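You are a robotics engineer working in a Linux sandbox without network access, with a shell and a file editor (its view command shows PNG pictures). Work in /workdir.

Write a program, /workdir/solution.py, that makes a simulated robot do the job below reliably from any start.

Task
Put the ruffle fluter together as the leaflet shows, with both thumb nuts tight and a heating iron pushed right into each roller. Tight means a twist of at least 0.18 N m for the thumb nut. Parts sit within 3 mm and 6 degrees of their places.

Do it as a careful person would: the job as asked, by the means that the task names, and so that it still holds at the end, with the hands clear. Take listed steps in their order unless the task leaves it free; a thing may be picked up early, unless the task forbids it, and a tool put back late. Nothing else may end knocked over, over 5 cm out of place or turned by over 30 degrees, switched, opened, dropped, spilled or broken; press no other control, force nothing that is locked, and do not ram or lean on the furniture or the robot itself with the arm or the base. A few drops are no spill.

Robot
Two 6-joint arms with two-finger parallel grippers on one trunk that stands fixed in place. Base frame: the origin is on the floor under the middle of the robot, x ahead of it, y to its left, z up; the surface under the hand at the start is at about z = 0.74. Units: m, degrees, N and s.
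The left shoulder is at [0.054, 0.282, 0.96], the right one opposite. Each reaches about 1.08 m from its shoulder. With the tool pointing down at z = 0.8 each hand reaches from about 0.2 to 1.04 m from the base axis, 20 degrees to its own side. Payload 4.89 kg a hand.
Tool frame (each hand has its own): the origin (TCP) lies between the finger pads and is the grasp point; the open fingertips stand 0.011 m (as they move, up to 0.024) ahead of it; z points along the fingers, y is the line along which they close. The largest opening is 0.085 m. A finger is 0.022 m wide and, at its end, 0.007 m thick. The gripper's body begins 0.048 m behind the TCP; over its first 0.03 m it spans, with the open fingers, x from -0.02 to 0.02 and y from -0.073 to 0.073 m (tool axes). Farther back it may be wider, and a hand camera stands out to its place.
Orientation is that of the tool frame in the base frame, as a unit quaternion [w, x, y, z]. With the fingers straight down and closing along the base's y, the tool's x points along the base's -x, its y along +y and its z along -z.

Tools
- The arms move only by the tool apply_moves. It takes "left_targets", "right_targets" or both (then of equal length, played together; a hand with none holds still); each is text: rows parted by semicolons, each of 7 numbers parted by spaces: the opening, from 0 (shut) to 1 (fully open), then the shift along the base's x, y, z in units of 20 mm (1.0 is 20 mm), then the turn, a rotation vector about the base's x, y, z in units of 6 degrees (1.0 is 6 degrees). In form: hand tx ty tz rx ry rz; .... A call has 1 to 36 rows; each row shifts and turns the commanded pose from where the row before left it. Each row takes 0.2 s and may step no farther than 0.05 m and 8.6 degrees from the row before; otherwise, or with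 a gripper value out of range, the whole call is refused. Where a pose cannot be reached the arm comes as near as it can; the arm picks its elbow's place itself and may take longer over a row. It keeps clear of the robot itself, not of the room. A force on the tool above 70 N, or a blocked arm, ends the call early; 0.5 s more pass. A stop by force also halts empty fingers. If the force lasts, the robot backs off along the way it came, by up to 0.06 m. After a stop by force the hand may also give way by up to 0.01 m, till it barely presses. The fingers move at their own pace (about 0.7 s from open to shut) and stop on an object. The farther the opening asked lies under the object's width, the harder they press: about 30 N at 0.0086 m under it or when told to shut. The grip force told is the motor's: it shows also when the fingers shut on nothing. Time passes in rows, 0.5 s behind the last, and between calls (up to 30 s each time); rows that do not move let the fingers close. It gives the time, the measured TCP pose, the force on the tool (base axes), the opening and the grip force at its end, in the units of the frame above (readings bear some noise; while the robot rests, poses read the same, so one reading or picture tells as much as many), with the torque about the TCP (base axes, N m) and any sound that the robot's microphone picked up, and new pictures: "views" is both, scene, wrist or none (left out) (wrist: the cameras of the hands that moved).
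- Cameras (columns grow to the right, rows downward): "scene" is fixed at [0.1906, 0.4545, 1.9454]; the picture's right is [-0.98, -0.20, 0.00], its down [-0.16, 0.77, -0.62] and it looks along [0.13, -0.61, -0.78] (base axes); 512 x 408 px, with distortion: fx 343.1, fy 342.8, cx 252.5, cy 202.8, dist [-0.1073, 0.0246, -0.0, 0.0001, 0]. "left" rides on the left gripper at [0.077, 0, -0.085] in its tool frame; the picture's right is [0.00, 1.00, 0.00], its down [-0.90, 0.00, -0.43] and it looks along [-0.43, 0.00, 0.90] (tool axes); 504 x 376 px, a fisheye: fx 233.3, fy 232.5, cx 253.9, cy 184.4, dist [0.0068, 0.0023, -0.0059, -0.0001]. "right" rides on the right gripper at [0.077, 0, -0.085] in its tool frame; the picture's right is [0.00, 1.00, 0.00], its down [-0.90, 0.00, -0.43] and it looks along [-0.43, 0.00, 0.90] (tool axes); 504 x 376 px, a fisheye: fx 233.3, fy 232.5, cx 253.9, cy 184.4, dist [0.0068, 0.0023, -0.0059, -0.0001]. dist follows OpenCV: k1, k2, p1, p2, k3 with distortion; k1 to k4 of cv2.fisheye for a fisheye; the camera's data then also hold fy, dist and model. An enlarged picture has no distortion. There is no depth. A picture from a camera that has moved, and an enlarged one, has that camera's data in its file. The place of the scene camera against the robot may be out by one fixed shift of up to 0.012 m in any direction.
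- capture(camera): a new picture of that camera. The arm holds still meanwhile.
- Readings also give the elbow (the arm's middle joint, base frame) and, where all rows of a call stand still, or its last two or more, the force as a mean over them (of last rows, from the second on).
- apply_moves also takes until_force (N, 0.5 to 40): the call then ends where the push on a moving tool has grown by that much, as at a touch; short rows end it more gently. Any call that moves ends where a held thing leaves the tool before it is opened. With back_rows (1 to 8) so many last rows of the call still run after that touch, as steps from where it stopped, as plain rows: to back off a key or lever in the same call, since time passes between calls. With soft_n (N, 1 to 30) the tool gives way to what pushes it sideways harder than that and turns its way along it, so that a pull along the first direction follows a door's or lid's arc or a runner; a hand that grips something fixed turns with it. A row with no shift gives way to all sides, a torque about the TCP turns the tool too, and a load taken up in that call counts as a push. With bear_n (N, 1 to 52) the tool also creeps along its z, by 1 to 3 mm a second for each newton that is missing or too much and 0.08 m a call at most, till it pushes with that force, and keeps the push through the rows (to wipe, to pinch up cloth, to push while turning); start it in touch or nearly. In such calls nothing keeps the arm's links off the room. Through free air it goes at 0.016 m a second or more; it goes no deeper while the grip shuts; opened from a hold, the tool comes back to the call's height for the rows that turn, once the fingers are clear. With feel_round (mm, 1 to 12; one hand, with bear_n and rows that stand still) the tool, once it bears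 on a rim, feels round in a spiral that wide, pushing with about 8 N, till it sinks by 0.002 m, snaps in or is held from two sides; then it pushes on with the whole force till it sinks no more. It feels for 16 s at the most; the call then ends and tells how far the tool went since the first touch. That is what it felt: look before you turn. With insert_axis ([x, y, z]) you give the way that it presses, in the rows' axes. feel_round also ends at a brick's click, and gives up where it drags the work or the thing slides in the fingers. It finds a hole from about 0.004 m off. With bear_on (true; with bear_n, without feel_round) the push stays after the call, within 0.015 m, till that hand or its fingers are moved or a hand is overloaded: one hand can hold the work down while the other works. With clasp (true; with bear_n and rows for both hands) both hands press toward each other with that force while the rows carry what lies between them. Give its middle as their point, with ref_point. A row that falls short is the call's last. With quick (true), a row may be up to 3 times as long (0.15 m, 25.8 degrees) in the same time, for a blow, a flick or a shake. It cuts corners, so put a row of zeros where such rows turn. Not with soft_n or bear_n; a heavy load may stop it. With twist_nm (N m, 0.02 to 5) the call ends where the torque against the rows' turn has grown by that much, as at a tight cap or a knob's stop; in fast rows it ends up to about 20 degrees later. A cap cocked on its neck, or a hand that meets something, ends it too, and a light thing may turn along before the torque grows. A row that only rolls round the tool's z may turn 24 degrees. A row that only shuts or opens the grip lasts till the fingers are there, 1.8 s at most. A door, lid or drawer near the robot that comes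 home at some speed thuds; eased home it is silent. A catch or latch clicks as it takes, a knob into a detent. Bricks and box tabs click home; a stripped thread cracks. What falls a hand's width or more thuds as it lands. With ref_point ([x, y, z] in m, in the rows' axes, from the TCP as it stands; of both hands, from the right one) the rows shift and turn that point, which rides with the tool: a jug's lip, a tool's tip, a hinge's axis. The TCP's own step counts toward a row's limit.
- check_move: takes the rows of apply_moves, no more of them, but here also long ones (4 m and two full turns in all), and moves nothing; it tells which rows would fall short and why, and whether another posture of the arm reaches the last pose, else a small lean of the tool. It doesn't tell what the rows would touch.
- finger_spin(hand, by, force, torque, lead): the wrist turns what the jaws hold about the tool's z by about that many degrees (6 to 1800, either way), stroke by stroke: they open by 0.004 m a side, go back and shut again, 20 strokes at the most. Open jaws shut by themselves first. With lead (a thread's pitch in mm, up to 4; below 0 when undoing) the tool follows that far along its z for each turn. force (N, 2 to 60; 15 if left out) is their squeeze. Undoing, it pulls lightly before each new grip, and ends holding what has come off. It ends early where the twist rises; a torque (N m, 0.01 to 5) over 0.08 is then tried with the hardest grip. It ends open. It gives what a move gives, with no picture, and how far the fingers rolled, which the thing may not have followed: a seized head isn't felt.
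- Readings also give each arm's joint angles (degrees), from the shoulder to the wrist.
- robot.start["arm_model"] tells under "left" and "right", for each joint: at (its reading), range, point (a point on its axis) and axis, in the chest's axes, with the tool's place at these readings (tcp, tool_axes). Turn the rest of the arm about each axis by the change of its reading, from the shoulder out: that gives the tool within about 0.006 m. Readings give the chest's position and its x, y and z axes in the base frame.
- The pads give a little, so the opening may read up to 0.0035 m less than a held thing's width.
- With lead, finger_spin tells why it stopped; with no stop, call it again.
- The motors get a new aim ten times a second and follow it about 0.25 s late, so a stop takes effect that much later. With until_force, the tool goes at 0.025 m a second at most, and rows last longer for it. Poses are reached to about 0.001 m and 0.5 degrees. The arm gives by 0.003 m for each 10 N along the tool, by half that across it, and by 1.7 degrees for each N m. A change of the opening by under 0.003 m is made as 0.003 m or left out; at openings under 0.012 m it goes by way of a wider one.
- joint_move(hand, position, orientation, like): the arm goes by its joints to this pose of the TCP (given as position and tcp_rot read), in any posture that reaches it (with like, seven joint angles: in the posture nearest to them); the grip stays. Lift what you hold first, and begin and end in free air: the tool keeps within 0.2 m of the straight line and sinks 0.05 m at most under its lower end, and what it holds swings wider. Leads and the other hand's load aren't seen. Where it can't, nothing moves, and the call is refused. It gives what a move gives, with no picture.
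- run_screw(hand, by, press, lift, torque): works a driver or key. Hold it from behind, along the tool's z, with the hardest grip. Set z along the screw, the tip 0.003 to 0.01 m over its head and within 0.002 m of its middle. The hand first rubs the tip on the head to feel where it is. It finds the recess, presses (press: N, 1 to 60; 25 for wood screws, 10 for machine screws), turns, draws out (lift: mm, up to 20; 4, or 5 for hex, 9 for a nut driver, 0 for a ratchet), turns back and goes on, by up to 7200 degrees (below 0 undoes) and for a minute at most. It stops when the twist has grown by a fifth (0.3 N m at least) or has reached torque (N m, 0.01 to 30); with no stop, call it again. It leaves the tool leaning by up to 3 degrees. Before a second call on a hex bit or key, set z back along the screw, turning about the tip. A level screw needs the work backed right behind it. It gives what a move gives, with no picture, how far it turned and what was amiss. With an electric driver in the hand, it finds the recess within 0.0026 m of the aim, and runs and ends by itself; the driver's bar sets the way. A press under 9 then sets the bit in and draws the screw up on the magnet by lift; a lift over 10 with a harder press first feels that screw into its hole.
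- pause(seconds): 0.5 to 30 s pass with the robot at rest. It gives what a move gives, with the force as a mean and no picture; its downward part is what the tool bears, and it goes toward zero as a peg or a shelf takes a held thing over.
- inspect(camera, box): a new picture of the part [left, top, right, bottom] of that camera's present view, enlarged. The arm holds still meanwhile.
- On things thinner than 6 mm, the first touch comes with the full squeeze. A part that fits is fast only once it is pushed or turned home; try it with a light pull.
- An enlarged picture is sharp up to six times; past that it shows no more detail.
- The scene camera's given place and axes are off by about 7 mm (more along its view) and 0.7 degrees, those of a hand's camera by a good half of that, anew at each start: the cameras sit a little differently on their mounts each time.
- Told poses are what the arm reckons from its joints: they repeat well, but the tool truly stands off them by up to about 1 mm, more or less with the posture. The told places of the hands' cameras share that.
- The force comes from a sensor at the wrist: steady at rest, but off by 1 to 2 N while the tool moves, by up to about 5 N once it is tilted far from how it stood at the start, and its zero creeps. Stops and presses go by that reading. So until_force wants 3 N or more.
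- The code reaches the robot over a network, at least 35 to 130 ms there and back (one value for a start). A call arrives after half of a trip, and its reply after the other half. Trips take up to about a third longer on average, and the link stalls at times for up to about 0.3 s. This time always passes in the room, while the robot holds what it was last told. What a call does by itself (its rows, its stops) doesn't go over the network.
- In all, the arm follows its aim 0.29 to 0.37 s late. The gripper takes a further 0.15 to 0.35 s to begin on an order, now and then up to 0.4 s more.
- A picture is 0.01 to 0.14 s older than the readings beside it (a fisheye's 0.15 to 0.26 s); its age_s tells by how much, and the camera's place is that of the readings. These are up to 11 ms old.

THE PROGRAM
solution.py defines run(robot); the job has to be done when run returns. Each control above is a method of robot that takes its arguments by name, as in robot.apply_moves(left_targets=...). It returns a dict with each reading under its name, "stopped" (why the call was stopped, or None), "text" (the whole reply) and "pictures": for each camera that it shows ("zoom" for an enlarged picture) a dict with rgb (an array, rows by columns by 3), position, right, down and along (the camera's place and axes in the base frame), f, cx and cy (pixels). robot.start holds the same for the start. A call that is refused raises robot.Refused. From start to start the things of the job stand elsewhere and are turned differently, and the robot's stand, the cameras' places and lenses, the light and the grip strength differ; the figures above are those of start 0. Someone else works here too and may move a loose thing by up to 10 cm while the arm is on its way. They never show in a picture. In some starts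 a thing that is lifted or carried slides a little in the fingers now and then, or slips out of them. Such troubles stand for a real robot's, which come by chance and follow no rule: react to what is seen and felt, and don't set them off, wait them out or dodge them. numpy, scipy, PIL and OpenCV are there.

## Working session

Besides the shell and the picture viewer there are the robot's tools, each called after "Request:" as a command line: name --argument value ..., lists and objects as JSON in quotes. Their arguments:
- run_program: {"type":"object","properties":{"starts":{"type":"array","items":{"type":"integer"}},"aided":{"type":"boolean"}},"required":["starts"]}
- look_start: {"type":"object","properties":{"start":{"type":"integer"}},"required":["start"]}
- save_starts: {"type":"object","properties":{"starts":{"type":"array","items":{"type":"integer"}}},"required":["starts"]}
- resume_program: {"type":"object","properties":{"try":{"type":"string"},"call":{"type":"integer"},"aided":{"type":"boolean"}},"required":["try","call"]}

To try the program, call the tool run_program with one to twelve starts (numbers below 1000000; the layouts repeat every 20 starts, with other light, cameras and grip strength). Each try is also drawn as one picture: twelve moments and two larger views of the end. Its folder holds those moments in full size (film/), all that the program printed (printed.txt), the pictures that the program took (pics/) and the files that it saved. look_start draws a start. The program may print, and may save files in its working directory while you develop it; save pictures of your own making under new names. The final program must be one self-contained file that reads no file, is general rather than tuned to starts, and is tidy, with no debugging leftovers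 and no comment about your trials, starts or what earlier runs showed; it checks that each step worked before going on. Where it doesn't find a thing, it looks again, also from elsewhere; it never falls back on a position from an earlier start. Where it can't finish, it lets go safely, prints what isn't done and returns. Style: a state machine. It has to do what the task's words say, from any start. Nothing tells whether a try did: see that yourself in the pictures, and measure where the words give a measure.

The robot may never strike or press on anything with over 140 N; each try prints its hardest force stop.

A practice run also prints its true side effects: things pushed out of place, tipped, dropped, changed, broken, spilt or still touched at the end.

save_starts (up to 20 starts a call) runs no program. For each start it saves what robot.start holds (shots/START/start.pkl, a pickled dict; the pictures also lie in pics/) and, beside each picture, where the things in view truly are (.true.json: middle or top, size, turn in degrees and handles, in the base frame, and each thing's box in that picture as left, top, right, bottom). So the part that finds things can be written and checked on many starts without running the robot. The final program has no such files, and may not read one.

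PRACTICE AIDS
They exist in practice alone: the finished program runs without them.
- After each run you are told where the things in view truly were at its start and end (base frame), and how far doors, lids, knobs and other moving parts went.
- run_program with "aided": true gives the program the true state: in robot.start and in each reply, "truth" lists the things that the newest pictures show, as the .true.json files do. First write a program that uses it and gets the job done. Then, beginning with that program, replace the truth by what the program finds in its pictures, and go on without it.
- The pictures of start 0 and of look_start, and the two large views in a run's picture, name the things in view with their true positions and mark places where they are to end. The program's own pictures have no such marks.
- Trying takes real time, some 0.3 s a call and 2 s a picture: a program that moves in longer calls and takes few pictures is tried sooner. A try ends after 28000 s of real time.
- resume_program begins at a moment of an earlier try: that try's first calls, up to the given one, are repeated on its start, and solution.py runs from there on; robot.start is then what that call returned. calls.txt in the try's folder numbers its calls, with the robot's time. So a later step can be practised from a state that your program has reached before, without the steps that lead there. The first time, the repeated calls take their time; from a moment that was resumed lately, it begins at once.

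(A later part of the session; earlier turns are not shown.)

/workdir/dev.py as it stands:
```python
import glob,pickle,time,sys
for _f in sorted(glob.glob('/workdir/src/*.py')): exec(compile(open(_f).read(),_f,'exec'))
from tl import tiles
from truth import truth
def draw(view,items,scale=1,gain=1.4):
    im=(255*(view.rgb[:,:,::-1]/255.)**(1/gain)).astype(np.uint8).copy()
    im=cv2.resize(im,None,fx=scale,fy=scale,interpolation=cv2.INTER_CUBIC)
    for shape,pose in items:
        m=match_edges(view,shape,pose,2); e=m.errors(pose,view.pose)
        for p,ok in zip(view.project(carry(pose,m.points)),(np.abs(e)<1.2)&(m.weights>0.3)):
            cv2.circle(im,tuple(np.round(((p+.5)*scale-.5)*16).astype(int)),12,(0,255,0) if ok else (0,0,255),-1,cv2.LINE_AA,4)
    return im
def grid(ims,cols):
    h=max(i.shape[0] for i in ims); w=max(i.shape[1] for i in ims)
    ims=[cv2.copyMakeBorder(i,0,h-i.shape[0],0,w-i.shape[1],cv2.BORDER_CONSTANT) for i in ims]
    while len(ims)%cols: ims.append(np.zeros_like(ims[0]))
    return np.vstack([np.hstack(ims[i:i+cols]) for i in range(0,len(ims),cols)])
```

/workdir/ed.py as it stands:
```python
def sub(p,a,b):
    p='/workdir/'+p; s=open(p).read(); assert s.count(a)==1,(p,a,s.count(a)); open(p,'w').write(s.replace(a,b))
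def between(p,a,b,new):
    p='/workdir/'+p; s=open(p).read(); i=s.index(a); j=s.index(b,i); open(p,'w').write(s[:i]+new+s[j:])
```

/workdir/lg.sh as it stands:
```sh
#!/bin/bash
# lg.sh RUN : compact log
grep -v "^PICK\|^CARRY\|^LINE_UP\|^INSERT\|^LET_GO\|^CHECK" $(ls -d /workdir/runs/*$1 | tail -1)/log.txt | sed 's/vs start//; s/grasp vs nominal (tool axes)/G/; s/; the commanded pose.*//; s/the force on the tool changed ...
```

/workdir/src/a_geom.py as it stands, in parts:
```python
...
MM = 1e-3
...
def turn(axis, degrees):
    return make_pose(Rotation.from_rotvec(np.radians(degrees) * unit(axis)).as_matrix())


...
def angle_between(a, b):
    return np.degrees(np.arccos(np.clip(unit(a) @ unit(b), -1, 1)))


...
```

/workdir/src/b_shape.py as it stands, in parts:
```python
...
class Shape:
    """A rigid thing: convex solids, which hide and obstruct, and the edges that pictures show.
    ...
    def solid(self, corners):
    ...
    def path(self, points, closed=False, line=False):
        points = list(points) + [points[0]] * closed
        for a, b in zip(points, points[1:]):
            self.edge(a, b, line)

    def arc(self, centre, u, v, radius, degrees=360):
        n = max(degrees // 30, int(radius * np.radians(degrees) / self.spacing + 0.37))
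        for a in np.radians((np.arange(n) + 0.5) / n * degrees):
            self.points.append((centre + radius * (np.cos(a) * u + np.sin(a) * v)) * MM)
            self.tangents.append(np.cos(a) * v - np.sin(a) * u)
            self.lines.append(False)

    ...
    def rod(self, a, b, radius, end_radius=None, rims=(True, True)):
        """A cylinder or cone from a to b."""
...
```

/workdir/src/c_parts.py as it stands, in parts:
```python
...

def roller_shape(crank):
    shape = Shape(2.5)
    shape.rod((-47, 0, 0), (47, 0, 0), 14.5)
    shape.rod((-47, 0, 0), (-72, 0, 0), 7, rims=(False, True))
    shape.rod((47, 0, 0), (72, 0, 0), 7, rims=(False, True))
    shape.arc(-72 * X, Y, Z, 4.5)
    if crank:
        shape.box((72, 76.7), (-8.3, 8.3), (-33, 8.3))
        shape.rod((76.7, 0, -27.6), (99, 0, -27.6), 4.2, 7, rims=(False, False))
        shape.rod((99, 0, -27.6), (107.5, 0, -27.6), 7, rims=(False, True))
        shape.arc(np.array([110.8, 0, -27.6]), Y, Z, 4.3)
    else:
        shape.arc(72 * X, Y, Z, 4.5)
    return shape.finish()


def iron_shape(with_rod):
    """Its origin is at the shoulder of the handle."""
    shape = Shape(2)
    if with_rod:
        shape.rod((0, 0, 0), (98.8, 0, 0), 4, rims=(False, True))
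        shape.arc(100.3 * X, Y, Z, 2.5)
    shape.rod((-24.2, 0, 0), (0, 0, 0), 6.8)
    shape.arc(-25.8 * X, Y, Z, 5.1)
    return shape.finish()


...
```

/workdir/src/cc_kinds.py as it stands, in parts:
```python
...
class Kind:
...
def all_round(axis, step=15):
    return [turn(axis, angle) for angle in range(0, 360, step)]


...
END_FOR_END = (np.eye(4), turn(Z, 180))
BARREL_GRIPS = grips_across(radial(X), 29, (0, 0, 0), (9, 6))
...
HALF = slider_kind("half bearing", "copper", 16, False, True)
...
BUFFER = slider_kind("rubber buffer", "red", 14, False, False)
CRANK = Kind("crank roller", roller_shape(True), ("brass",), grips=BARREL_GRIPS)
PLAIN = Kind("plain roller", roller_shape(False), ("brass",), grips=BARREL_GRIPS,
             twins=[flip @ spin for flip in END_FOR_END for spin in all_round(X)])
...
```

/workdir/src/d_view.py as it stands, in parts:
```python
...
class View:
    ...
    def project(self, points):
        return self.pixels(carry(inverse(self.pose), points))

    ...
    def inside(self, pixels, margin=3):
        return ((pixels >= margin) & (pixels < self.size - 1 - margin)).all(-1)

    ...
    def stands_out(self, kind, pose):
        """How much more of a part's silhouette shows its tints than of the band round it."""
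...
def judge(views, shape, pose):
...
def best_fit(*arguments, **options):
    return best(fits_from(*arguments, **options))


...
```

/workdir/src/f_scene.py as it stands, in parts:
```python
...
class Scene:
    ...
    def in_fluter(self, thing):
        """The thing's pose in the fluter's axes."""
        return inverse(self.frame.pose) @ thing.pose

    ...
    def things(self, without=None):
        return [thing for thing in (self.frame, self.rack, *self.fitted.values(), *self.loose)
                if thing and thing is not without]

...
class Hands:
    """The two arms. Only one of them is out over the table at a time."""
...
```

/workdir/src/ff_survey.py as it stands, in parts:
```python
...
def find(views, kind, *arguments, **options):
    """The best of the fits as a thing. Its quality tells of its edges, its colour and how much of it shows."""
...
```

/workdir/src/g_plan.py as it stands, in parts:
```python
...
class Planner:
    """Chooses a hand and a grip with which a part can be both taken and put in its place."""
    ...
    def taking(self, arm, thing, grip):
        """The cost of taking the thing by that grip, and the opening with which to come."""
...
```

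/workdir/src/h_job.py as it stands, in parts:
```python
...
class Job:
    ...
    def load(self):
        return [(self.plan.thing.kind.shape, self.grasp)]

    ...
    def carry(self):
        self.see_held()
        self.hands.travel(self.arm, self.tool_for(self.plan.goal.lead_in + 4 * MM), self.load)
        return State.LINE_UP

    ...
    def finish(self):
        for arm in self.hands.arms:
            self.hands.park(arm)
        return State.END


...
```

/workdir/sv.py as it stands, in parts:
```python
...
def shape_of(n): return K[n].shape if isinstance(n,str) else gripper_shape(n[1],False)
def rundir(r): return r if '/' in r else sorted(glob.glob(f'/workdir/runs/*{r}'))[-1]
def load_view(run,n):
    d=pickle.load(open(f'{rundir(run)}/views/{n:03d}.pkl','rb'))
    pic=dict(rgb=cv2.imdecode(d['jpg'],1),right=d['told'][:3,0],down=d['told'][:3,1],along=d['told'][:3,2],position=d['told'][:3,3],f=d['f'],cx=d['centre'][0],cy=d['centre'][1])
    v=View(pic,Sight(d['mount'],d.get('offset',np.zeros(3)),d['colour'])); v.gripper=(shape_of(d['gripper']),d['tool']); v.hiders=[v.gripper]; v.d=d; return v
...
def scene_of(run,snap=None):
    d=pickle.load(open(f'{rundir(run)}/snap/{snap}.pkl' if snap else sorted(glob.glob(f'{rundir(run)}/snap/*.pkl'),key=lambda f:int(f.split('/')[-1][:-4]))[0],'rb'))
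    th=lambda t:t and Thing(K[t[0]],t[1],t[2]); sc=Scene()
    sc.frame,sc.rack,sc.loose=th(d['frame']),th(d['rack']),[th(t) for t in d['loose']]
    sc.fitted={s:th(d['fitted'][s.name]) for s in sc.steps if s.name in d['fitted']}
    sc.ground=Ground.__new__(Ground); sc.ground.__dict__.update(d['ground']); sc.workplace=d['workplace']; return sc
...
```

View /workdir/v/a.png

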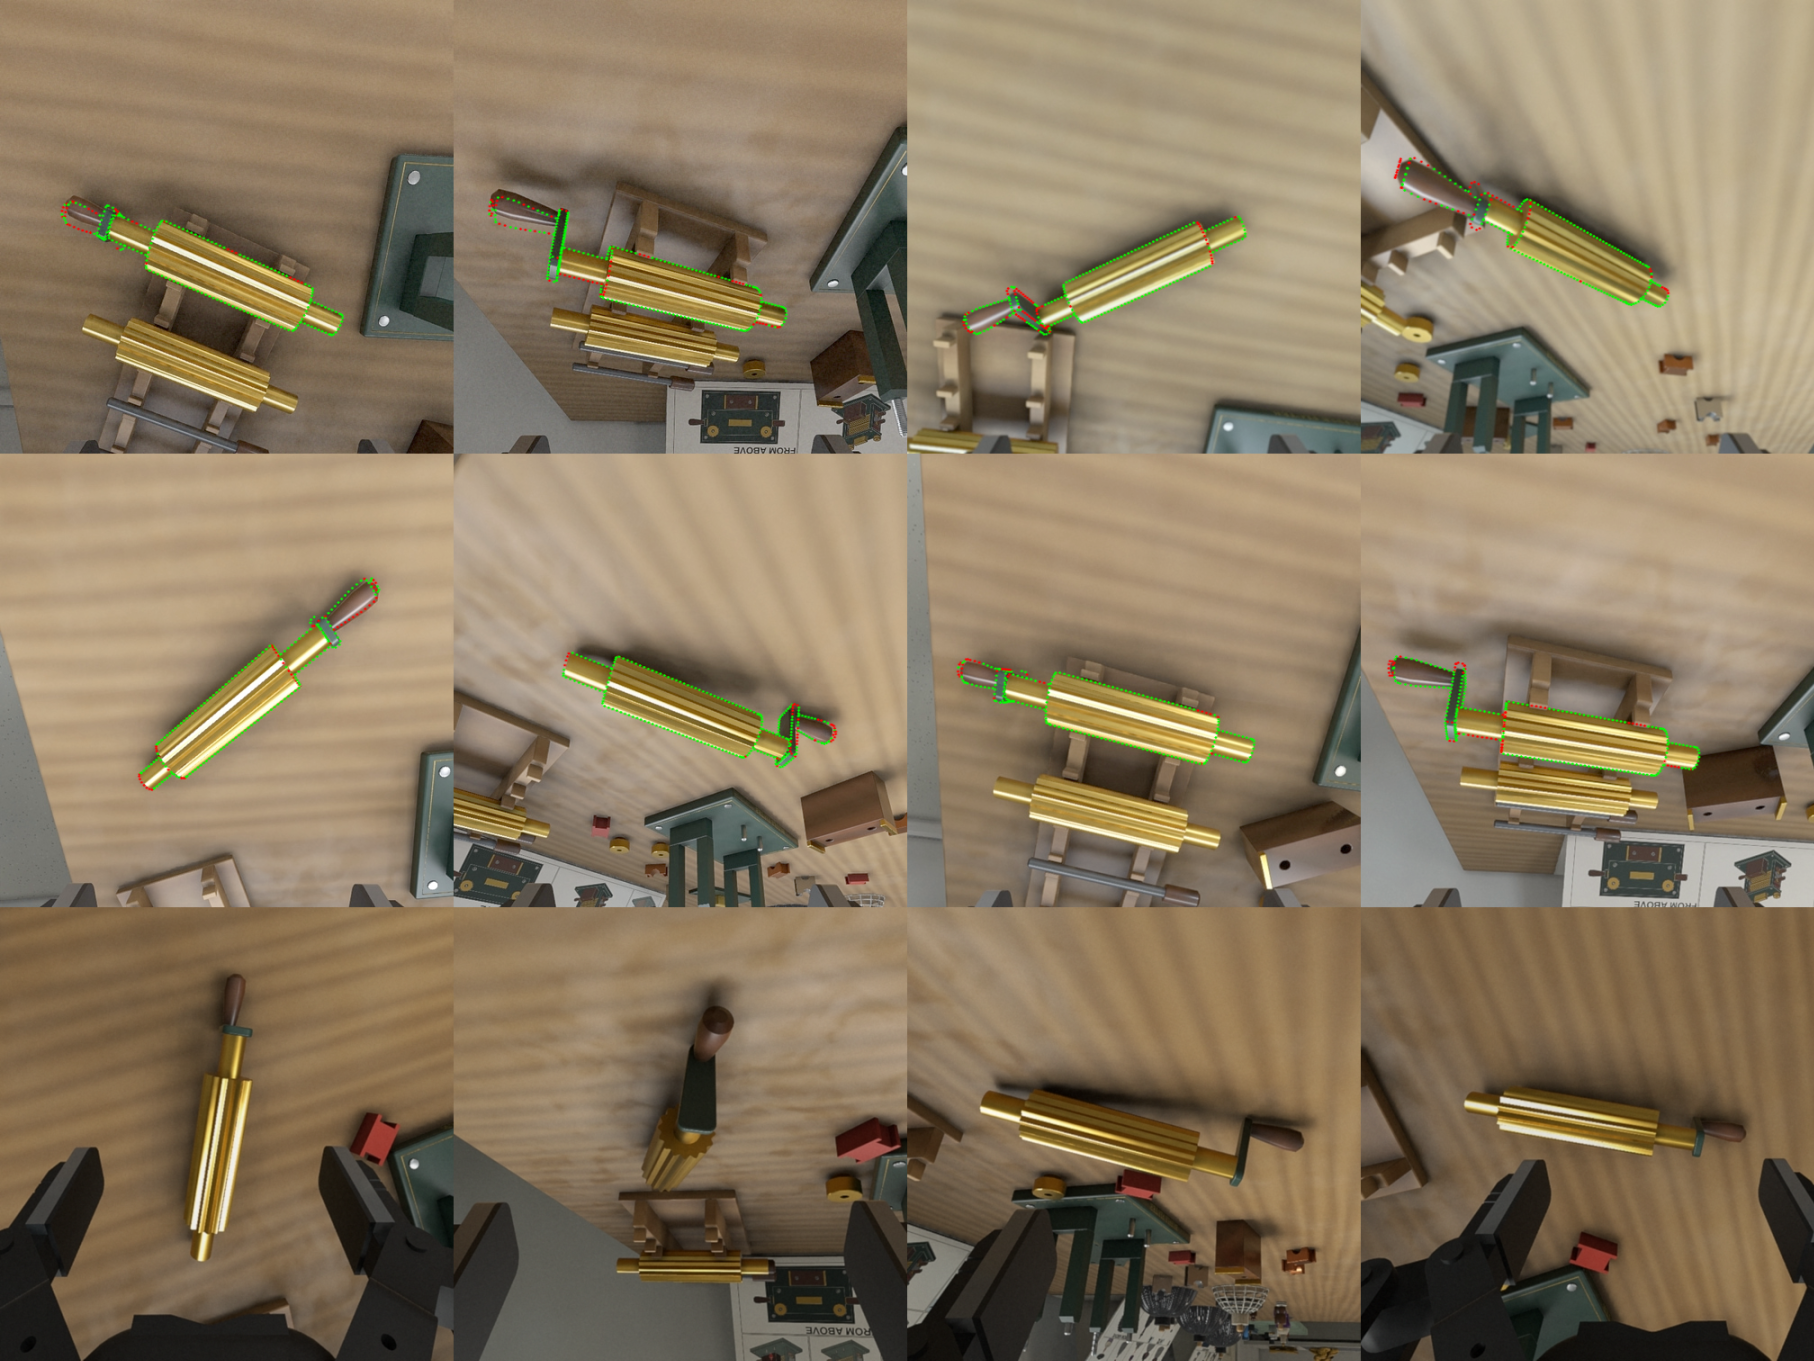

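```bash
cd /workdir && cat > t11.py <<'E'
from sv import *
from scipy.optimize import minimize
def crank(p,only=False):
    x0,x1,w0,w1,top,bot,r,k0,k1,kx,ke,kt,kr,c=p
    shape=Shape(1.5)
    if not only:
        shape.rod((-47, 0, 0), (47, 0, 0), 14.5); shape.rod((-47, 0, 0), (-72, 0, 0), 7, rims=(False, True)); shape.rod((47, 0, 0), (72, 0, 0), 7, rims=(False, True)); shape.arc(-72 * X, Y, Z, 4.5)
    ring=[(w0-c,top),(w0,top-c),(w1,bot+c),(w1-c,bot)]; ring+=[(-y,z) for y,z in ring[::-1]]
    shape.solid([(x,*q) for x in(x0,x1) for q in ring])
    for x in(x0,x1): shape.path([(x,*q) for q in ring],closed=True)
    shape.rod((x1,0,r),(kx,0,r),k0,k1,rims=(False,False)); shape.rod((kx,0,r),(ke,0,r),k1,rims=(False,True)); shape.arc(np.array([kt,0,r]),Y,Z,kr)
    return shape.finish()
sets=[]
for r,ns in (('022_start23',(22,23)),('022_start25',(22,23)),('022_start27',(24,25)),('022_start32',(24,25))):
    vs=[load_view(r,n) for n in ns]; sets.append([vs,[f for f in vs[0].d['fits'] if f[0]=='crank roller'][0][1]])
for r in ('022_start27','022_start32','022_start36','022_start29','022_start23'):
    for f in sorted(glob.glob(f'runs/{r}/views/*.pkl')):
        d=pickle.load(open(f,'rb'))
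        if d['state'] in('check','pick') and any(x[0]=='crank roller' and x[2]>.6 for x in d['fits']):
            v=load_view(r,int(f[-7:-4])); x=[x for x in d['fits'] if x[0]=='crank roller'][-1]; v.hiders=[(shape_of(a),b) for a,b in x[4]]; sets.append([[v],x[1]])
print(len(sets))
p=np.array([72,76.7,8.5,5,8.3,-32,-27.6,4.2,7,99,107.5,110.8,4.3,2.])
names='x0 x1 w0 w1 top bot r k0 k1 kx ke kt kr c'.split()
def score(p):
    s=crank(p,True); return np.sum([judge(vs,s,pose).share for vs,pose in sets])/len(sets)
if __name__=='__main__':
  for it in range(3):
    s=crank(p)
    for st in sets:
        st[1]=best_fit(st[0],s,[st[1]@turn(X,a) for a in(-8,-4,0,4,8)],(1,1,1,10,1,1),axes=st[1][:3,:3],tries=5).pose
    for k in range(len(p)):
        ds=np.array([-1.2,-.8,-.4,0,.4,.8,1.2])*(3 if names[k]=='kx' else 1)/(1+it*.5); sc=[]
        for d in ds:
            q=p.copy(); q[k]+=d; sc.append(score(q) if q[-1]>0.2 else 0)
        w=np.exp((np.array(sc)-max(sc))/0.004); p[k]+=w@ds/w.sum()
    print(dict(zip(names,np.round(p,1))),score(p))
  pickle.dump((p,[s[1] for s in sets]),open('v/crank.pkl','wb'))
  ims=[]
  for vs,pose in sets:
    for v in vs:
        c=(v.project(carry(pose,(88,0,-15))*0+carry(pose,np.array([88,0,-15])*MM))*3).astype(int); im=draw(v,[(crank(p),pose)],3); im=cv2.copyMakeBorder(im,200,200,200,200,0)
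        if v.inside(c/3): ims.append(im[c[1]+50:c[1]+350,c[0]+50:c[0]+350])
  cv2.imwrite('v/a.png',grid(ims[:18],6))
E
python3 t11.py
```

```text
14
{'x0': np.float64(72.0), 'x1': np.float64(76.7), 'w0': np.float64(8.5), 'w1': np.float64(5.6), 'top': np.float64(8.2), 'bot': np.float64(-31.8), 'r': np.float64(-27.4), 'k0': np.float64(4.2), 'k1': np.float64(6.8), 'kx': np.float64(98.5), 'ke': np.float64(107.7), 'kt': np.float64(110.2), 'kr': np.float64(3.4), 'c': np.float64(2.2)} 0.6186024014438901
{'x0': np.float64(72.0), 'x1': np.float64(76.7), 'w0': np.float64(8.5), 'w1': np.float64(5.7), 'top': np.float64(8.3), 'bot': np.float64(-31.9), 'r': np.float64(-27.3), 'k0': np.float64(4.2), 'k1': np.float64(6.6), 'kx': np.float64(97.6), 'ke': np.float64(107.8), 'kt': np.float64(110.2), 'kr': np.float64(3.1), 'c': np.float64(2.1)} 0.6496947876044682
{'x0': np.float64(72.0), 'x1': np.float64(76.7), 'w0': np.float64(8.4), 'w1': np.float64(5.7), 'top': np.float64(8.2), 'bot': np.float64(-32.0), 'r': np.float64(-27.1), 'k0': np.float64(4.1), 'k1': np.float64(6.5), 'kx': np.float64(97.5), 'ke': np.float64(107.8), 'kt': np.float64(110.3), 'kr': np.float64(3.0), 'c': np.float64(1.9)} 0.6714936984436852
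```

View /workdir/v/a.png

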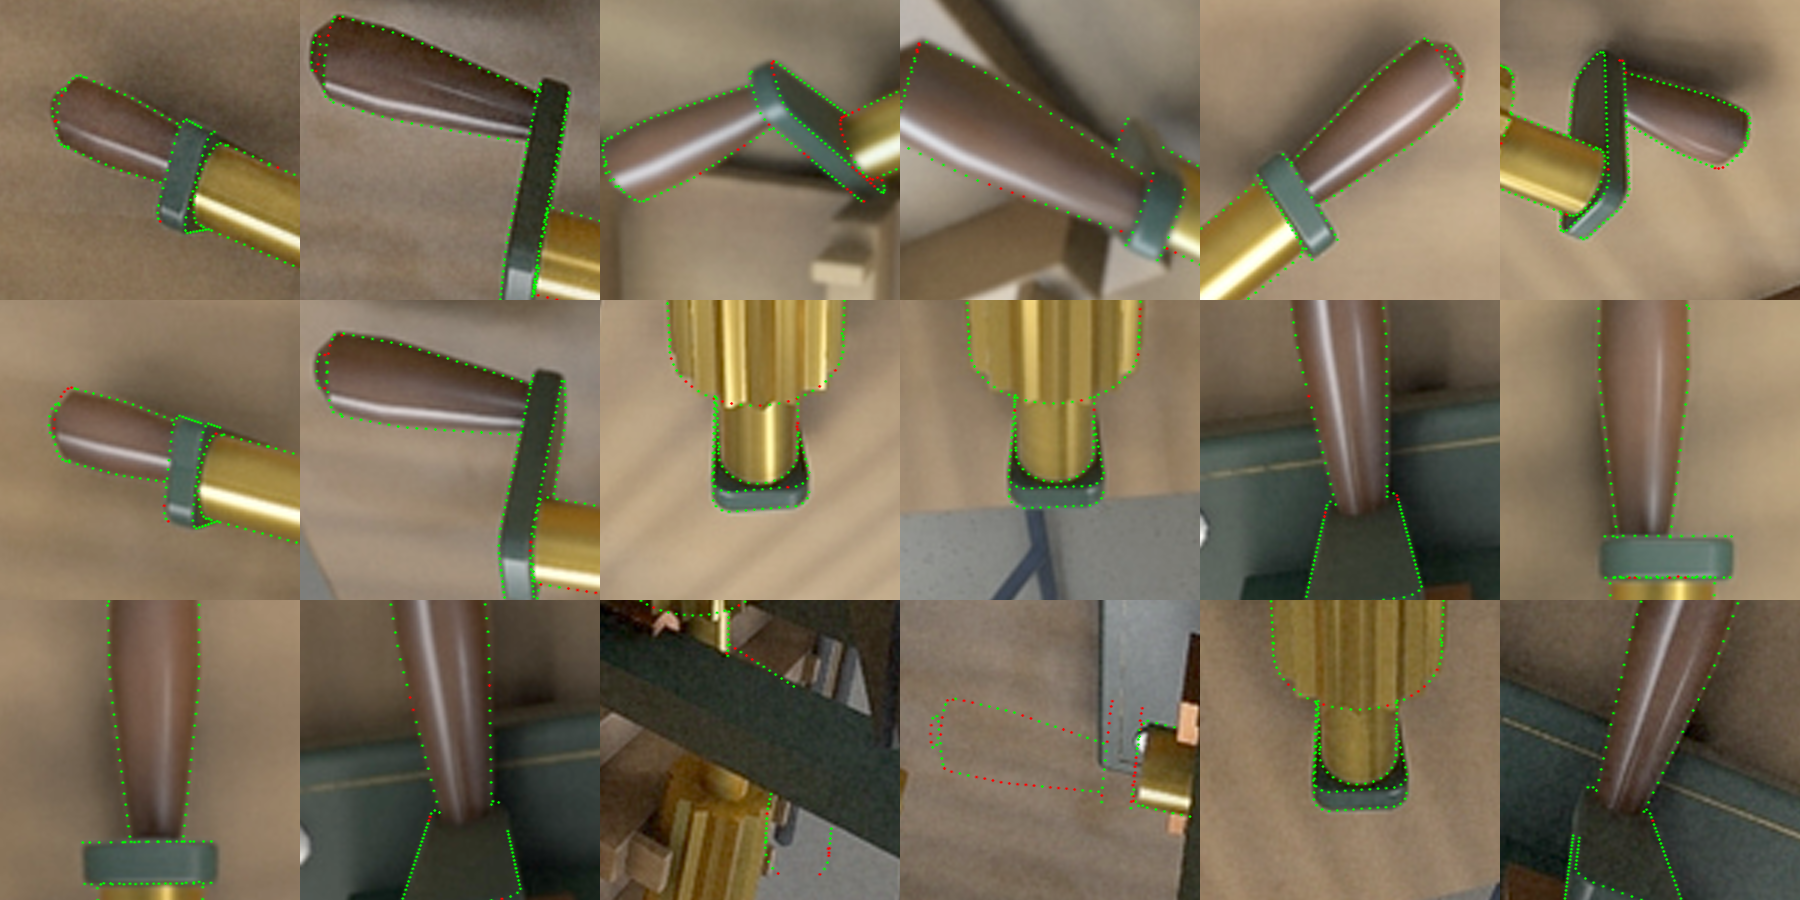

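```bash
cd /workdir && ./lg.sh 022_start23 | cut -c1-160 | awk '/CHOOSE.*crank roller/{c=1} c' | grep -v "frame share\|   at \|opening" | head -75 | sed 's/ roller//; s/share//; s/merit//'
```

```text
CHOOSE call 142 view 38 t 299.3 crank
   plan right crank [0.726 -0.262 0.779] -> crank roller tilts 8 45 grip [0 -10.2 10.2] [-1.0 0 0] open 41.0 standoff 0 cost 3.3 goalcost 0 cpu 0.5
   fit 38 crank  0.6  52  [0.3 -0.3 0] [0 0 0]
   fit 39 crank  0.57  32  [0 0 -0.3] [-0.1 0.9 0]
   fit 39 crank  0.53  8  [0.7 0 13.5] [-0.3 9.5 0.7]
   fit 39 crank  0.56  30  [0 0 0] [-0.1 0 0]
   fit 40 crank  0.6  29  [0.1 -0.5 -0.4] [-0.2 0.6 -0.1]
   fit 40 crank  0.73  66  [6.4 -0.5 12.1] [-0.2 29.1 -0.1]
   stop 160 right [0.6416 -0.0691 0.803] stopped in row 6 (right hand): touch
   stop 161 right [0.6465 -0.0683 0.7929] stopped in row 2 (right hand): it sank and bears again or is held from two sides
CENTRE call 161 view 41 t 350.5 
   stop 162 right [0.6465 -0.0698 0.793] stopped in row 9 (right hand): touch
   stop 163 right [0.6468 -0.0668 0.7929] stopped in row 9 (right hand): touch
   trim miss [0.1 0.1 -0.2] y -68.0
   fit 41 crank  0.53  13  [0.1 9.9 14.8] [104.7 0.4 -0.3]
CHOOSE call 174 view 42 t 373.1 crank
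   plan right crank [0.66 -0.088 0.793] -> crank roller tilts 60 45 grip [0 12.3 12.3] [-1.0 0 0] open 41.0 standoff 0 cost 11.9 goalcost 0 cpu 1.4
   fit 42 crank  0.53  9  [-0.6 2.9 0] [0 0 0.3]
   fit 43 crank  0.57  22  [-0.7 0.1 0.2] [0 -0.6 -0.3]
   fit 43 crank  0.69  60  [8.2 0.1 13.9] [0 28.3 -0.3]
   fit 44 crank  0.66  48  [0.8 0.1 -0.1] [0 1.5 -0.2]
   fit 44 crank  0.61  37  [0 0.1 0.8] [0 0.2 -0.1]
   stop 196 right [0.663 -0.0685 0.8036] stopped in row 7 (right hand): touch
CENTRE call 196 view 45 t 417.3 
   stop 197 right [0.6632 -0.0698 0.8038] stopped in row 5 (right hand): touch
   stop 198 right [0.663 -0.0676 0.8037] stopped in row 8 (right hand): touch
   trim miss [-0.3 0.2 0] y -68.3
   fit 45 crank  0.51  4  [0.1 9.8 15.0] [106.2 0.4 -0.4]
CHOOSE call 207 view 46 t 436.7 crank
   plan right crank [0.66 -0.088 0.793] -> crank roller tilts 61 45 grip [0 12.3 12.3] [-1.0 0 0] open 41.0 standoff 0 cost 13.2 goalcost 0 cpu 1.2
   fit 46 crank  0.6  30  [-0.1 2.5 0] [0 0 0.7]
   fit 47 crank  0.51  4  [-0.2 -0.4 -0.4] [0 0.5 0.3]
   fit 47 crank  0.63  33  [7.1 0.2 16.6] [0 17.4 0.5]
   fit 48 crank  0.6  27  [0.8 0 -0.9] [-0.1 -1.3 0.4]
   fit 48 crank  0.67  38  [15.5 0.1 12.7] [-0.1 24.8 0.1]
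   stop 227 right [0.6625 -0.0796 0.8147] stopped in row 6 (right hand): touch
   stop 228 right [0.6592 -0.0782 0.809] stopped in row 2 (right hand): it sank and bears again or is held from two sides
   fit 49 crank  0.64  33  [-0.3 0.3 1.5] [0.2 -2.6 -0.4]
   stop 236 right [0.6636 -0.0809 0.8154] stopped in row 6 (right hand): touch
   stop 237 right [0.6615 -0.0798 0.8013] stopped in row 2 (right hand): it sank and bears again or is held from two sides
CENTRE call 237 view 50 t 501.6 
   stop 238 right [0.6615 -0.0798 0.8014] stopped in row 5 (right hand): touch
   stop 239 right [0.6619 -0.0769 0.8018] stopped in row 10 (right hand): touch
   trim miss [0 -0.05 0.4] y -78.2
   fit 50 crank  0.48  -7  [0.5 -0.2 22.9] [180.0 0 0.1]
CHOOSE call 248 view 51 t 521.5 crank
   plan right crank [0.65 -0.089 0.801] -> crank roller tilts 60 45 grip [0 15.1 -8.7] [-1.0 0 0] open 41.0 standoff 0 cost 86.7 goalcost 75.0 cpu 2.1
   fit 51 crank  0.61  33  [-1.0 3.2 0] [0 0 -0.3]
   fit 52 crank  0.56  17  [-0.8 -0.5 -0.5] [0.2 2.1 -0.1]
   fit 52 crank  0.63  30  [2.0 -0.2 11.6] [-0.1 25.0 0.4]
   fit 53 crank  0.6  26  [0.2 0 -0.1] [0 -1.3 0.1]
   fit 53 crank  0.56  14  [9.4 0.2 19.9] [-0.3 16.1 0.4]
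   fit 53 crank  0.59  23  [0 0 0.1] [0 -0.1 0]
   stop 267 right [0.6639 -0.0704 0.8127] stopped in row 6 (right hand): touch
   stop 268 right [0.6645 -0.0709 0.8054] stopped in row 2 (right hand): it sank and bears again or is held from two sides
CENTRE call 268 view 54 t 574.8 
   stop 269 right [0.6649 -0.072 0.8059] stopped in row 7 (right hand): touch
   stop 270 right [0.6648 -0.0696 0.8058] stopped in row 8 (right hand): touch
   trim miss [0 -0.3 -0.1] y -70.9
   fit 54 crank  0.64  52  [0.4 -2.4 -2.2] [-28.8 0.3 0.9]
CHOOSE call 279 view 55 t 594.0 crank
   plan right crank [0.657 -0.089 0.783] -> crank roller tilts 16 30 grip [0 7.2 12.5] [-1.0 0 0] open 41.0 standoff 0 cost 1.9 goalcost 0 cpu 0.1
   fit 55 crank  0.59  37  [0 0.3 0] [0 0 -0.8]
   fit 56 crank  0.61  38  [-0.4 -0.2 0.1] [-0.1 -0.7 0.4]
   fit 56 crank  0.64  51  [0 -0.3 -1.2] [0 1.2 0.1]
   fit 57 crank  0.7  60  [-0.5 -0.1 2.4] [0 -1.5 -0.1]
   fit 57 crank  0.69  61  [0 0.1 -0.8] [0.1 1.6 0.1]
   stop 300 right [0.6575 -0.0701 0.8038] stopped in row 7 (right hand): touch
CENTRE call 300 view 58 t 624.8 
   stop 301 right [0.6569 -0.0714 0.8038] stopped in row 7 (right hand): touch
   stop 302 right [0.6571 -0.0683 0.8037] stopped in row 10 (right hand): touch
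   trim miss [0.1 0.35 0.2] y -69.3
   fit 58 crank  0.54  19  [0.4 10.1 13.3] [89.8 -0.1 0.7]
CHOOSE call 311 view 59 t 644.7 crank
   plan right crank [0.66 -0.089 0.791] -> crank roller tilts 45 45 grip [0 10.2 10.2] [-1.0 0 0] open 41.0 standoff 0 cost 7.1 goalcost 0 cpu 0.1
```

```bash
cd /workdir && python3 sv.py 022_start23 38-42 50 54 55 58-62 64 66 -c 5 -s 0.72; ./lg.sh 022_start23 | cut -c1-160 | awk '/CHOOSE call 311/{c=1} c' | grep -v "frame share\|   at \|opening\|stop\|trim\|CENTRE" | head -32 | sed 's/ roller//; s/share//; s/merit//'
```

```text
CHOOSE call 311 view 59 t 644.7 crank
   plan right crank [0.66 -0.089 0.791] -> crank roller tilts 45 45 grip [0 10.2 10.2] [-1.0 0 0] open 41.0 standoff 0 cost 7.1 goalcost 0 cpu 0.1
   fit 59 crank  0.54  11  [-1.2 2.5 0] [0 0 -0.9]
   fit 60 crank  0.63  38  [0.7 -0.3 -0.2] [-0.1 0.8 -0.2]
   fit 60 crank  0.59  26  [0 0 0.3] [-0.1 0.5 0]
   fit 61 crank  0.6  29  [0.9 0.1 0.1] [0 0 0.2]
   fit 61 crank  0.57  21  [0 0 0.3] [0 0.4 0.1]
   fit 62 crank  0.48  -10  [0 0.1 22.8] [-178.5 -0.7 -0.8]
CHOOSE call 341 view 63 t 703.8 crank
   plan right crank [0.65 -0.088 0.801] -> crank roller tilts 43 60 grip [0 -12.3 -12.3] [1.0 0 0] open 41.0 standoff 0 cost 87.7 goalcost 75.0 cpu 1.7
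   fit 63 crank  0.4  -47  [3.4 -1.3 0] [0 0 0.1]
   !!! Trouble the crank is not where it was seen
RECOVER call 344 view 64 t 712.8 
SEEK call 344 view 64 t 712.8 
   last loose rubber buffer [0.5629 -0.0889 0.7472] up [0 0 1.0] q 0.89
SURVEY call 380 view 76 t 785.1 
   mount right [1.0 1.1 2.3 -0.2 0.1 0.1] [0.5 0.2 0.7]
   mount left [0.3 -2.6 9.3 0.2 0.2 0] [-0.5 -0.2 -0.7]
    frame [0.6378 -0.0705 0.805] yaw -90.0 up [0 0 1.0] q 1.0
    rack [0.7268 -0.2805 0.7607] yaw -109.9 up [0 0 1.0] q 1.0
    plain [0.6501 -0.0712 0.7892] yaw -90.0 up [0 -0.01 1.0] q 0.79
    crank [0.6506 -0.2715 0.7749] yaw -110.1 up [0 0.01 1.0] q 0.8
    yoke [0.7404 0.1422 0.7533] yaw 156.9 up [0 0 1.0] q 0.83
    feed block [0.8034 -0.0798 0.7671] yaw 170.3 up [0 0 1.0] q 0.86
    heating iron [0.7683 -0.28 0.7733] yaw -109.1 up [-0.01 0 1.0] q 0.67
    heating iron [0.8101 -0.2951 0.7736] yaw -109.8 up [-0.01 0 1.0] q 0.68
    thumb nut [0.8389 -0.1653 0.7479] yaw 0 up [0 0 1.0] q 0.93
    thumb nut [0.8231 0.0593 0.7479] yaw 0 up [0 0 1.0] q 0.93
    half bearing [0.4852 0.072 0.7482] yaw 60.2 up [0 0 -1.0] q 0.8
    half bearing [0.5521 0.0792 0.7482] yaw 99.9 up [0 0 -1.0] q 0.79
    double bearing [0.7477 -0.0014 0.7552] yaw -154.4 up [0 0 1.0] q 0.8
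    double bearing [0.7921 0.0112 0.7553] yaw -0.7 up [0 0 1.0] q 0.72
```

View /workdir/v/a.png

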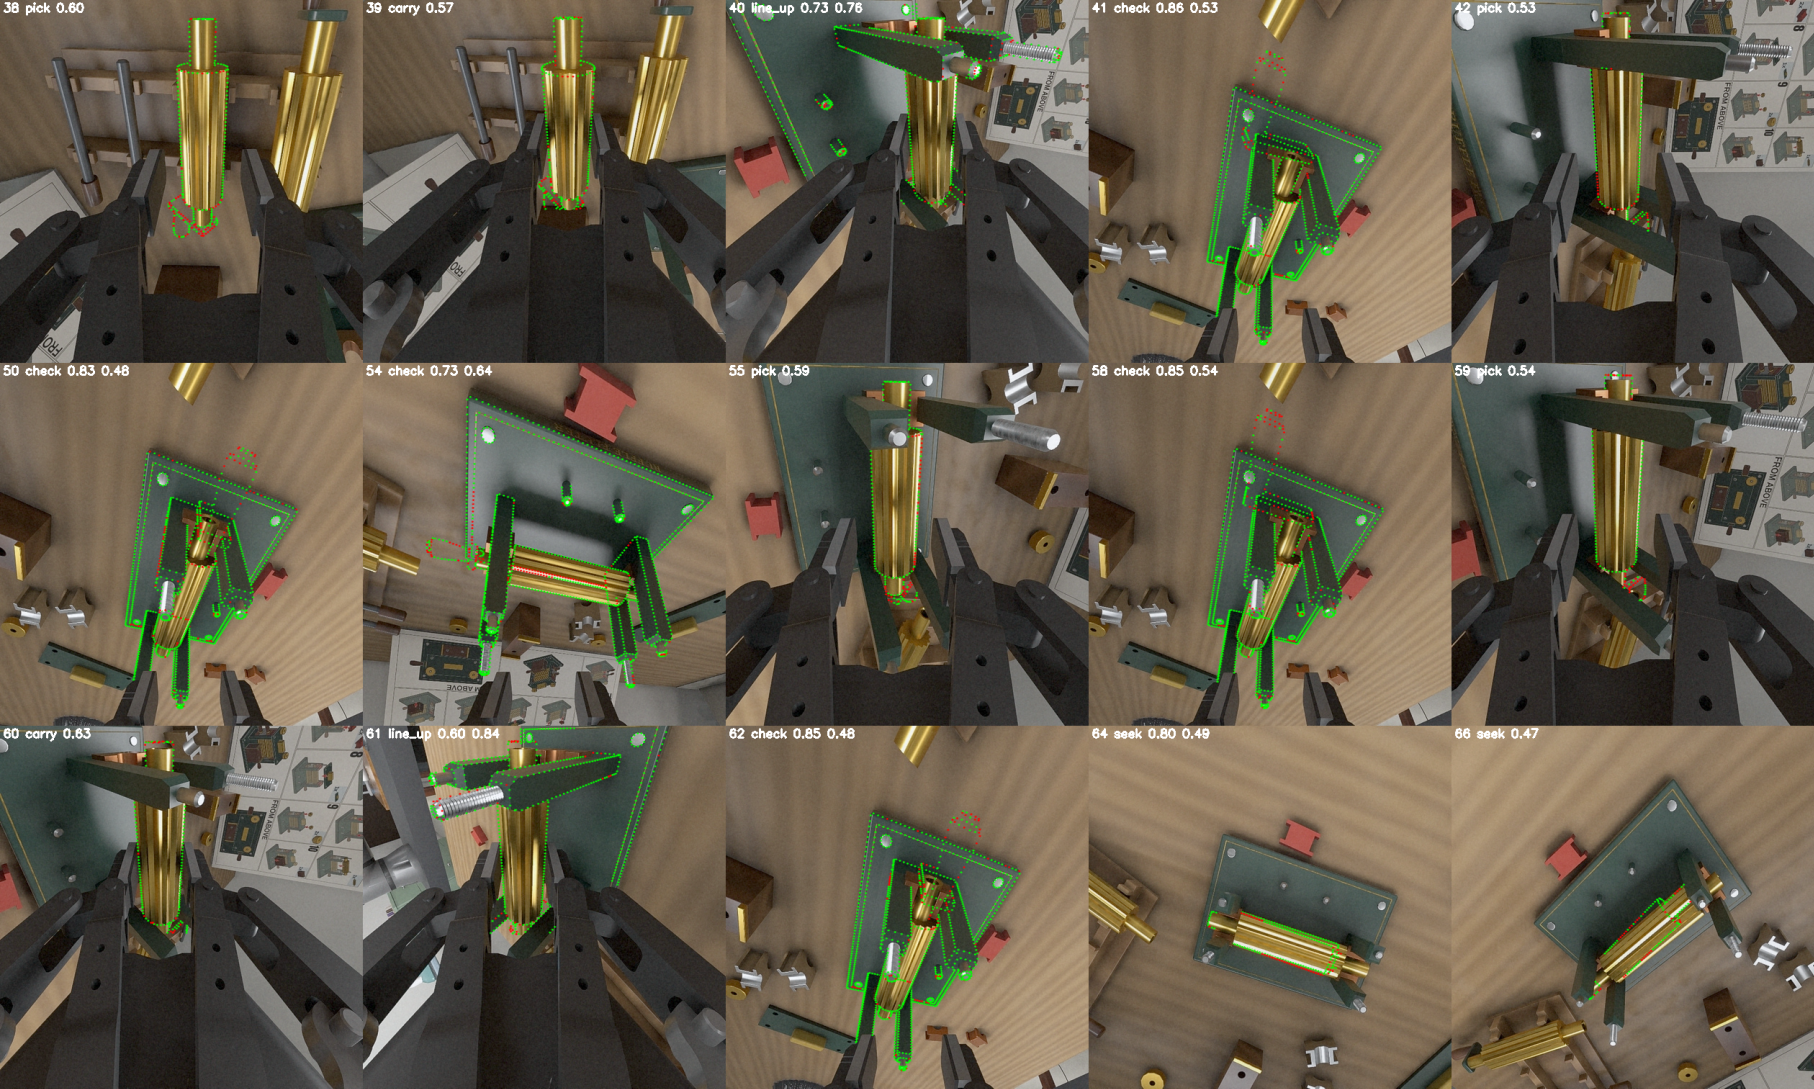

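```bash
cd /workdir && python3 - <<'E'
from ed import *
between('src/c_parts.py','def roller_shape(crank):','def iron_shape','''def roller_shape(barrel=True, crank=False):
    shape = Shape(2.5)
    if barrel:
        shape.rod((-47, 0, 0), (47, 0, 0), 14.5)
        for side in (-1, 1):
            shape.rod((side * 47, 0, 0), (side * 72, 0, 0), 7, rims=(False, True))
            shape.arc(side * 72 * X, Y, Z, 4.5)
    if crank:
        shape.spacing = 1.5
        half = [(6.5, 8.2), (8.4, 6.3), (5.7, -30.1), (3.8, -32)]
        faces = [[(x, y, z) for y, z in half] + [(x, -y, z) for y, z in half[::-1]] for x in (72, 76.7)]
        shape.solid(faces[0] + faces[1])
        for face in faces:
            shape.path(face, closed=True)
        shape.rod((76.7, 0, -27.1), (97.5, 0, -27.1), 4.1, 6.5, rims=(False, False))
        shape.rod((97.5, 0, -27.1), (107.8, 0, -27.1), 6.5, rims=(False, True))
        shape.arc(np.array([110.3, 0, -27.1]), Y, Z, 3)
    return shape.finish()


''')
sub('src/cc_kinds.py','''CRANK = Kind("crank roller", roller_shape(True), ("brass",), grips=BARREL_GRIPS)
PLAIN = Kind("plain roller", roller_shape(False),''','''CRANK_ARM = Kind("crank", roller_shape(barrel=False, crank=True), ("green", "grey", "brown"))
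CRANK = Kind("crank roller", roller_shape(crank=True), ("brass",), grips=BARREL_GRIPS)
PLAIN = Kind("plain roller", roller_shape(),''')
E
cat > t12.py <<'E'
from sv import *
ims=[]
for r in sorted(glob.glob('runs/019_*'))+sorted(glob.glob('runs/022_*')):
    for n in range(20,40):
        try: d=pickle.load(open(f'{r}/views/{n:03d}.pkl','rb')); e=pickle.load(open(f'{r}/views/{n-1:03d}.pkl','rb'))
        except: continue
        c=[f for f in d['fits'] if f[0]=='crank roller']; c2=[f for f in e['fits'] if f[0]=='crank roller']
        if d['state']=='survey' and c and c2 and np.allclose(c[0][1],c2[0][1]):
            vs=[load_view(r,n-1),load_view(r,n)]
            pose=max([f for f in d['fits'] if f[0]=='plain roller'],key=lambda f:f[2])[1]
            for v in vs: v.hiders=[(shape_of(a),b) for a,b in c[0][4]]+[(PLAIN.shape,pose)]
            t=time.time()
            starts=[pose@end@spin for end in END_FOR_END for spin in all_round(X,6)]
            th=find(vs,CRANK_ARM,starts,(1,1,1,4,1,1),axes=pose[:3,:3],tries=6)
            print(r,n,round(th.quality,2),round(judge(vs,CRANK_ARM.shape,th.pose).share,2),[round(v.stands_out(CRANK_ARM,th.pose),2) for v in vs],np.round(th.pose[2,:3],2),round(time.time()-t,1))
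E
python3 t12.py
```

```text
runs/019_start1 23 0.11 0.16 [np.float64(0.0), np.float64(0.0)] [-0.   -0.86  0.5 ] 0.9
runs/019_start1 25 0.67 0.78 [np.float64(0.62), np.float64(0.32)] [ 0.16 -0.    0.99] 0.8
runs/019_start2 23 0.16 0.24 [np.float64(0.0), np.float64(0.0)] [ 0.   -0.19  0.98] 0.8
runs/019_start2 25 0.71 0.82 [np.float64(0.64), np.float64(0.33)] [ 0.17 -0.02  0.99] 0.8
runs/019_start3 23 0.69 0.8 [np.float64(0.55), np.float64(0.43)] [0. 0. 1.] 1.1
runs/019_start3 25 0.18 0.28 [np.float64(0.0), np.float64(-0.0)] [ 0.   -0.68  0.73] 0.8
runs/019_start6 23 0.16 0.25 [np.float64(0.0), np.float64(0.0)] [ 0.   -0.69  0.73] 0.8
runs/019_start6 25 0.71 0.77 [np.float64(0.71), np.float64(0.48)] [ 0.16 -0.    0.99] 0.9
runs/022_start23 23 0.7 0.84 [np.float64(0.53), np.float64(0.35)] [-0.01  0.    1.  ] 0.9
runs/022_start23 25 0.17 0.27 [np.float64(0.0), np.float64(-0.01)] [ 0.02 -0.7   0.72] 1.1
runs/022_start25 23 0.6 0.65 [np.float64(0.66), np.float64(0.33)] [ 0.  -0.6 -0.8] 1.4
runs/022_start25 25 0.14 0.12 [np.float64(0.01), np.float64(0.32)] [ 0.01 -0.21  0.98] 1.4
runs/022_start27 23 0.1 0.24 [np.float64(-0.11), np.float64(-0.24)] [-0.02  0.84  0.55] 1.3
runs/022_start27 25 0.73 0.84 [np.float64(0.67), np.float64(0.36)] [0.16 0.01 0.99] 1.3
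runs/022_start29 23 0.16 0.24 [np.float64(0.0), np.float64(0.0)] [-0.    0.9   0.43] 1.2
runs/022_start29 25 0.73 0.82 [np.float64(0.65), np.float64(0.48)] [0.16 0.02 0.99] 1.1
runs/022_start32 23 0.15 0.25 [np.float64(0.0), np.float64(-0.04)] [-0.01 -0.71  0.7 ] 1.1
runs/022_start32 25 0.69 0.83 [np.float64(0.55), np.float64(0.32)] [0. 0. 1.] 1.1
runs/022_start36 23 0.15 0.3 [np.float64(0.0), np.float64(-0.22)] [ 0.01  0.13 -0.99] 1.0
runs/022_start36 25 0.73 0.82 [np.float64(0.64), np.float64(0.46)] [0.16 0.02 0.99] 1.0
```

```bash
cd /workdir && cat > t13.py <<'E'
from sv import *
import types
def setup(run,snap):
    sc=scene_of(run,snap); st=pickle.load(open(rundir(run)+'/start.pkl','rb'))
    h=Hands(types.SimpleNamespace(start=st),sc); return sc,h,Planner(h)
def ground_picture(sc,k=4):
    g=sc.ground; im=cv2.cvtColor((np.clip(g.heights/0.1,0,1)*200+55*~g.free).astype(np.uint8),cv2.COLOR_GRAY2BGR); im=cv2.resize(im,None,fx=k,fy=k,interpolation=cv2.INTER_NEAREST)
    for t in sc.things():
        p=((carry(t.pose,t.kind.shape.hull)[:,:2]-g.CORNER)/g.CELL*k+k/2)[:,::-1].astype(np.int32)
        cv2.polylines(im,[cv2.convexHull(np.ascontiguousarray(p))],True,(0,255,0) if t in sc.loose else (0,128,255),1)
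    return im[::-1,::-1]
if __name__=='__main__':
    sc,h,pl=setup('022_start29',407)
    t=[t for t in sc.loose if t.kind is HALF][0]; print(np.round(sc.in_fluter(t),3))
    for g in HALF.grips:
        tilt=angle_between(-Z,(t.pose@g.tool)[:3,2])
        if tilt<62:
            c=[pl.taking(a,t,g)[0] for a in h.arms]
            print(round(tilt),round(g.width/MM),np.round((t.pose@g.tool)[:3,1],1),round(g.cost,1),np.round(c,1),end=' | ')
    cv2.imwrite('v/a.png',ground_picture(sc))
E
python3 t13.py
```

```text
[[ 0.004 -0.945 -0.327 -0.107]
 [ 0.005  0.327 -0.945 -0.043]
 [ 1.     0.002  0.005  0.01 ]
 [ 0.     0.     0.     1.   ]]
60 32 [0.3 0.9 0. ] 1.0 [inf inf] | 60 32 [0.3 0.9 0. ] 2.0 [inf inf] | 60 32 [0.3 0.9 0. ] 2.8 [inf inf] | 45 32 [0.3 0.9 0. ] 1.0 [inf inf] | 45 32 [0.3 0.9 0. ] 2.0 [inf inf] | 45 32 [0.3 0.9 0. ] 2.8 [inf inf] | 30 32 [0.3 0.9 0. ] 1.0 [inf inf] | 30 32 [0.3 0.9 0. ] 2.0 [inf inf] | 30 32 [0.3 0.9 0. ] 2.8 [inf inf] | 15 32 [0.3 0.9 0. ] 1.0 [inf inf] | 15 32 [0.3 0.9 0. ] 2.0 [inf inf] | 15 32 [0.3 0.9 0. ] 2.8 [inf inf] | 0 32 [0.3 0.9 0. ] 1.0 [inf inf] | 0 32 [0.3 0.9 0. ] 2.0 [inf inf] | 0 32 [0.3 0.9 0. ] 2.8 [inf inf] | 15 32 [0.3 0.9 0. ] 1.0 [inf inf] | 15 32 [0.3 0.9 0. ] 2.0 [inf inf] | 15 32 [0.3 0.9 0. ] 2.8 [inf inf] | 30 32 [0.3 0.9 0. ] 1.0 [inf inf] | 30 32 [0.3 0.9 0. ] 2.0 [inf inf] | 30 32 [0.3 0.9 0. ] 2.8 [inf inf] | 45 32 [0.3 0.9 0. ] 1.0 [inf inf] | 45 32 [0.3 0.9 0. ] 2.0 [inf inf] | 45 32 [0.3 0.9 0. ] 2.8 [inf inf] | 60 32 [0.3 0.9 0. ] 1.0 [inf inf] | 60 32 [0.3 0.9 0. ] 2.0 [inf inf] | 60 32 [0.3 0.9 0. ] 2.8 [inf inf] | 60 32 [-0.3 -0.9 -0. ] 1.0 [inf inf] | 60 32 [-0.3 -0.9 -0. ] 2.0 [inf inf] | 60 32 [-0.3 -0.9 -0. ] 2.8 [inf inf] | 45 32 [-0.3 -0.9 -0. ] 1.0 [inf inf] | 45 32 [-0.3 -0.9 -0. ] 2.0 [inf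 inf] | 45 32 [-0.3 -0.9 -0. ] 2.8 [inf inf] | 30 32 [-0.3 -0.9 -0. ] 1.0 [inf inf] | 30 32 [-0.3 -0.9 -0. ] 2.0 [inf inf] | 30 32 [-0.3 -0.9 -0. ] 2.8 [inf inf] | 15 32 [-0.3 -0.9 -0. ] 1.0 [inf inf] | 15 32 [-0.3 -0.9 -0. ] 2.0 [inf inf] | 15 32 [-0.3 -0.9 -0. ] 2.8 [inf inf] | 0 32 [-0.3 -0.9 -0. ] 1.0 [inf inf] | 0 32 [-0.3 -0.9 -0. ] 2.0 [inf inf] | 0 32 [-0.3 -0.9 -0. ] 2.8 [inf inf] | 15 32 [-0.3 -0.9 -0. ] 1.0 [inf inf] | 15 32 [-0.3 -0.9 -0. ] 2.0 [inf inf] | 15 32 [-0.3 -0.9 -0. ] 2.8 [inf inf] | 30 32 [-0.3 -0.9 -0. ] 1.0 [inf inf] | 30 32 [-0.3 -0.9 -0. ] 2.0 [inf inf] | 30 32 [-0.3 -0.9 -0. ] 2.8 [inf inf] | 45 32 [-0.3 -0.9 -0. ] 1.0 [inf inf] | 45 32 [-0.3 -0.9 -0. ] 2.0 [inf inf] | 45 32 [-0.3 -0.9 -0. ] 2.8 [inf inf] | 60 32 [-0.3 -0.9 -0. ] 1.0 [inf inf] | 60 32 [-0.3 -0.9 -0. ] 2.0 [inf inf] | 60 32 [-0.3 -0.9 -0. ] 2.8 [inf inf] | 
```

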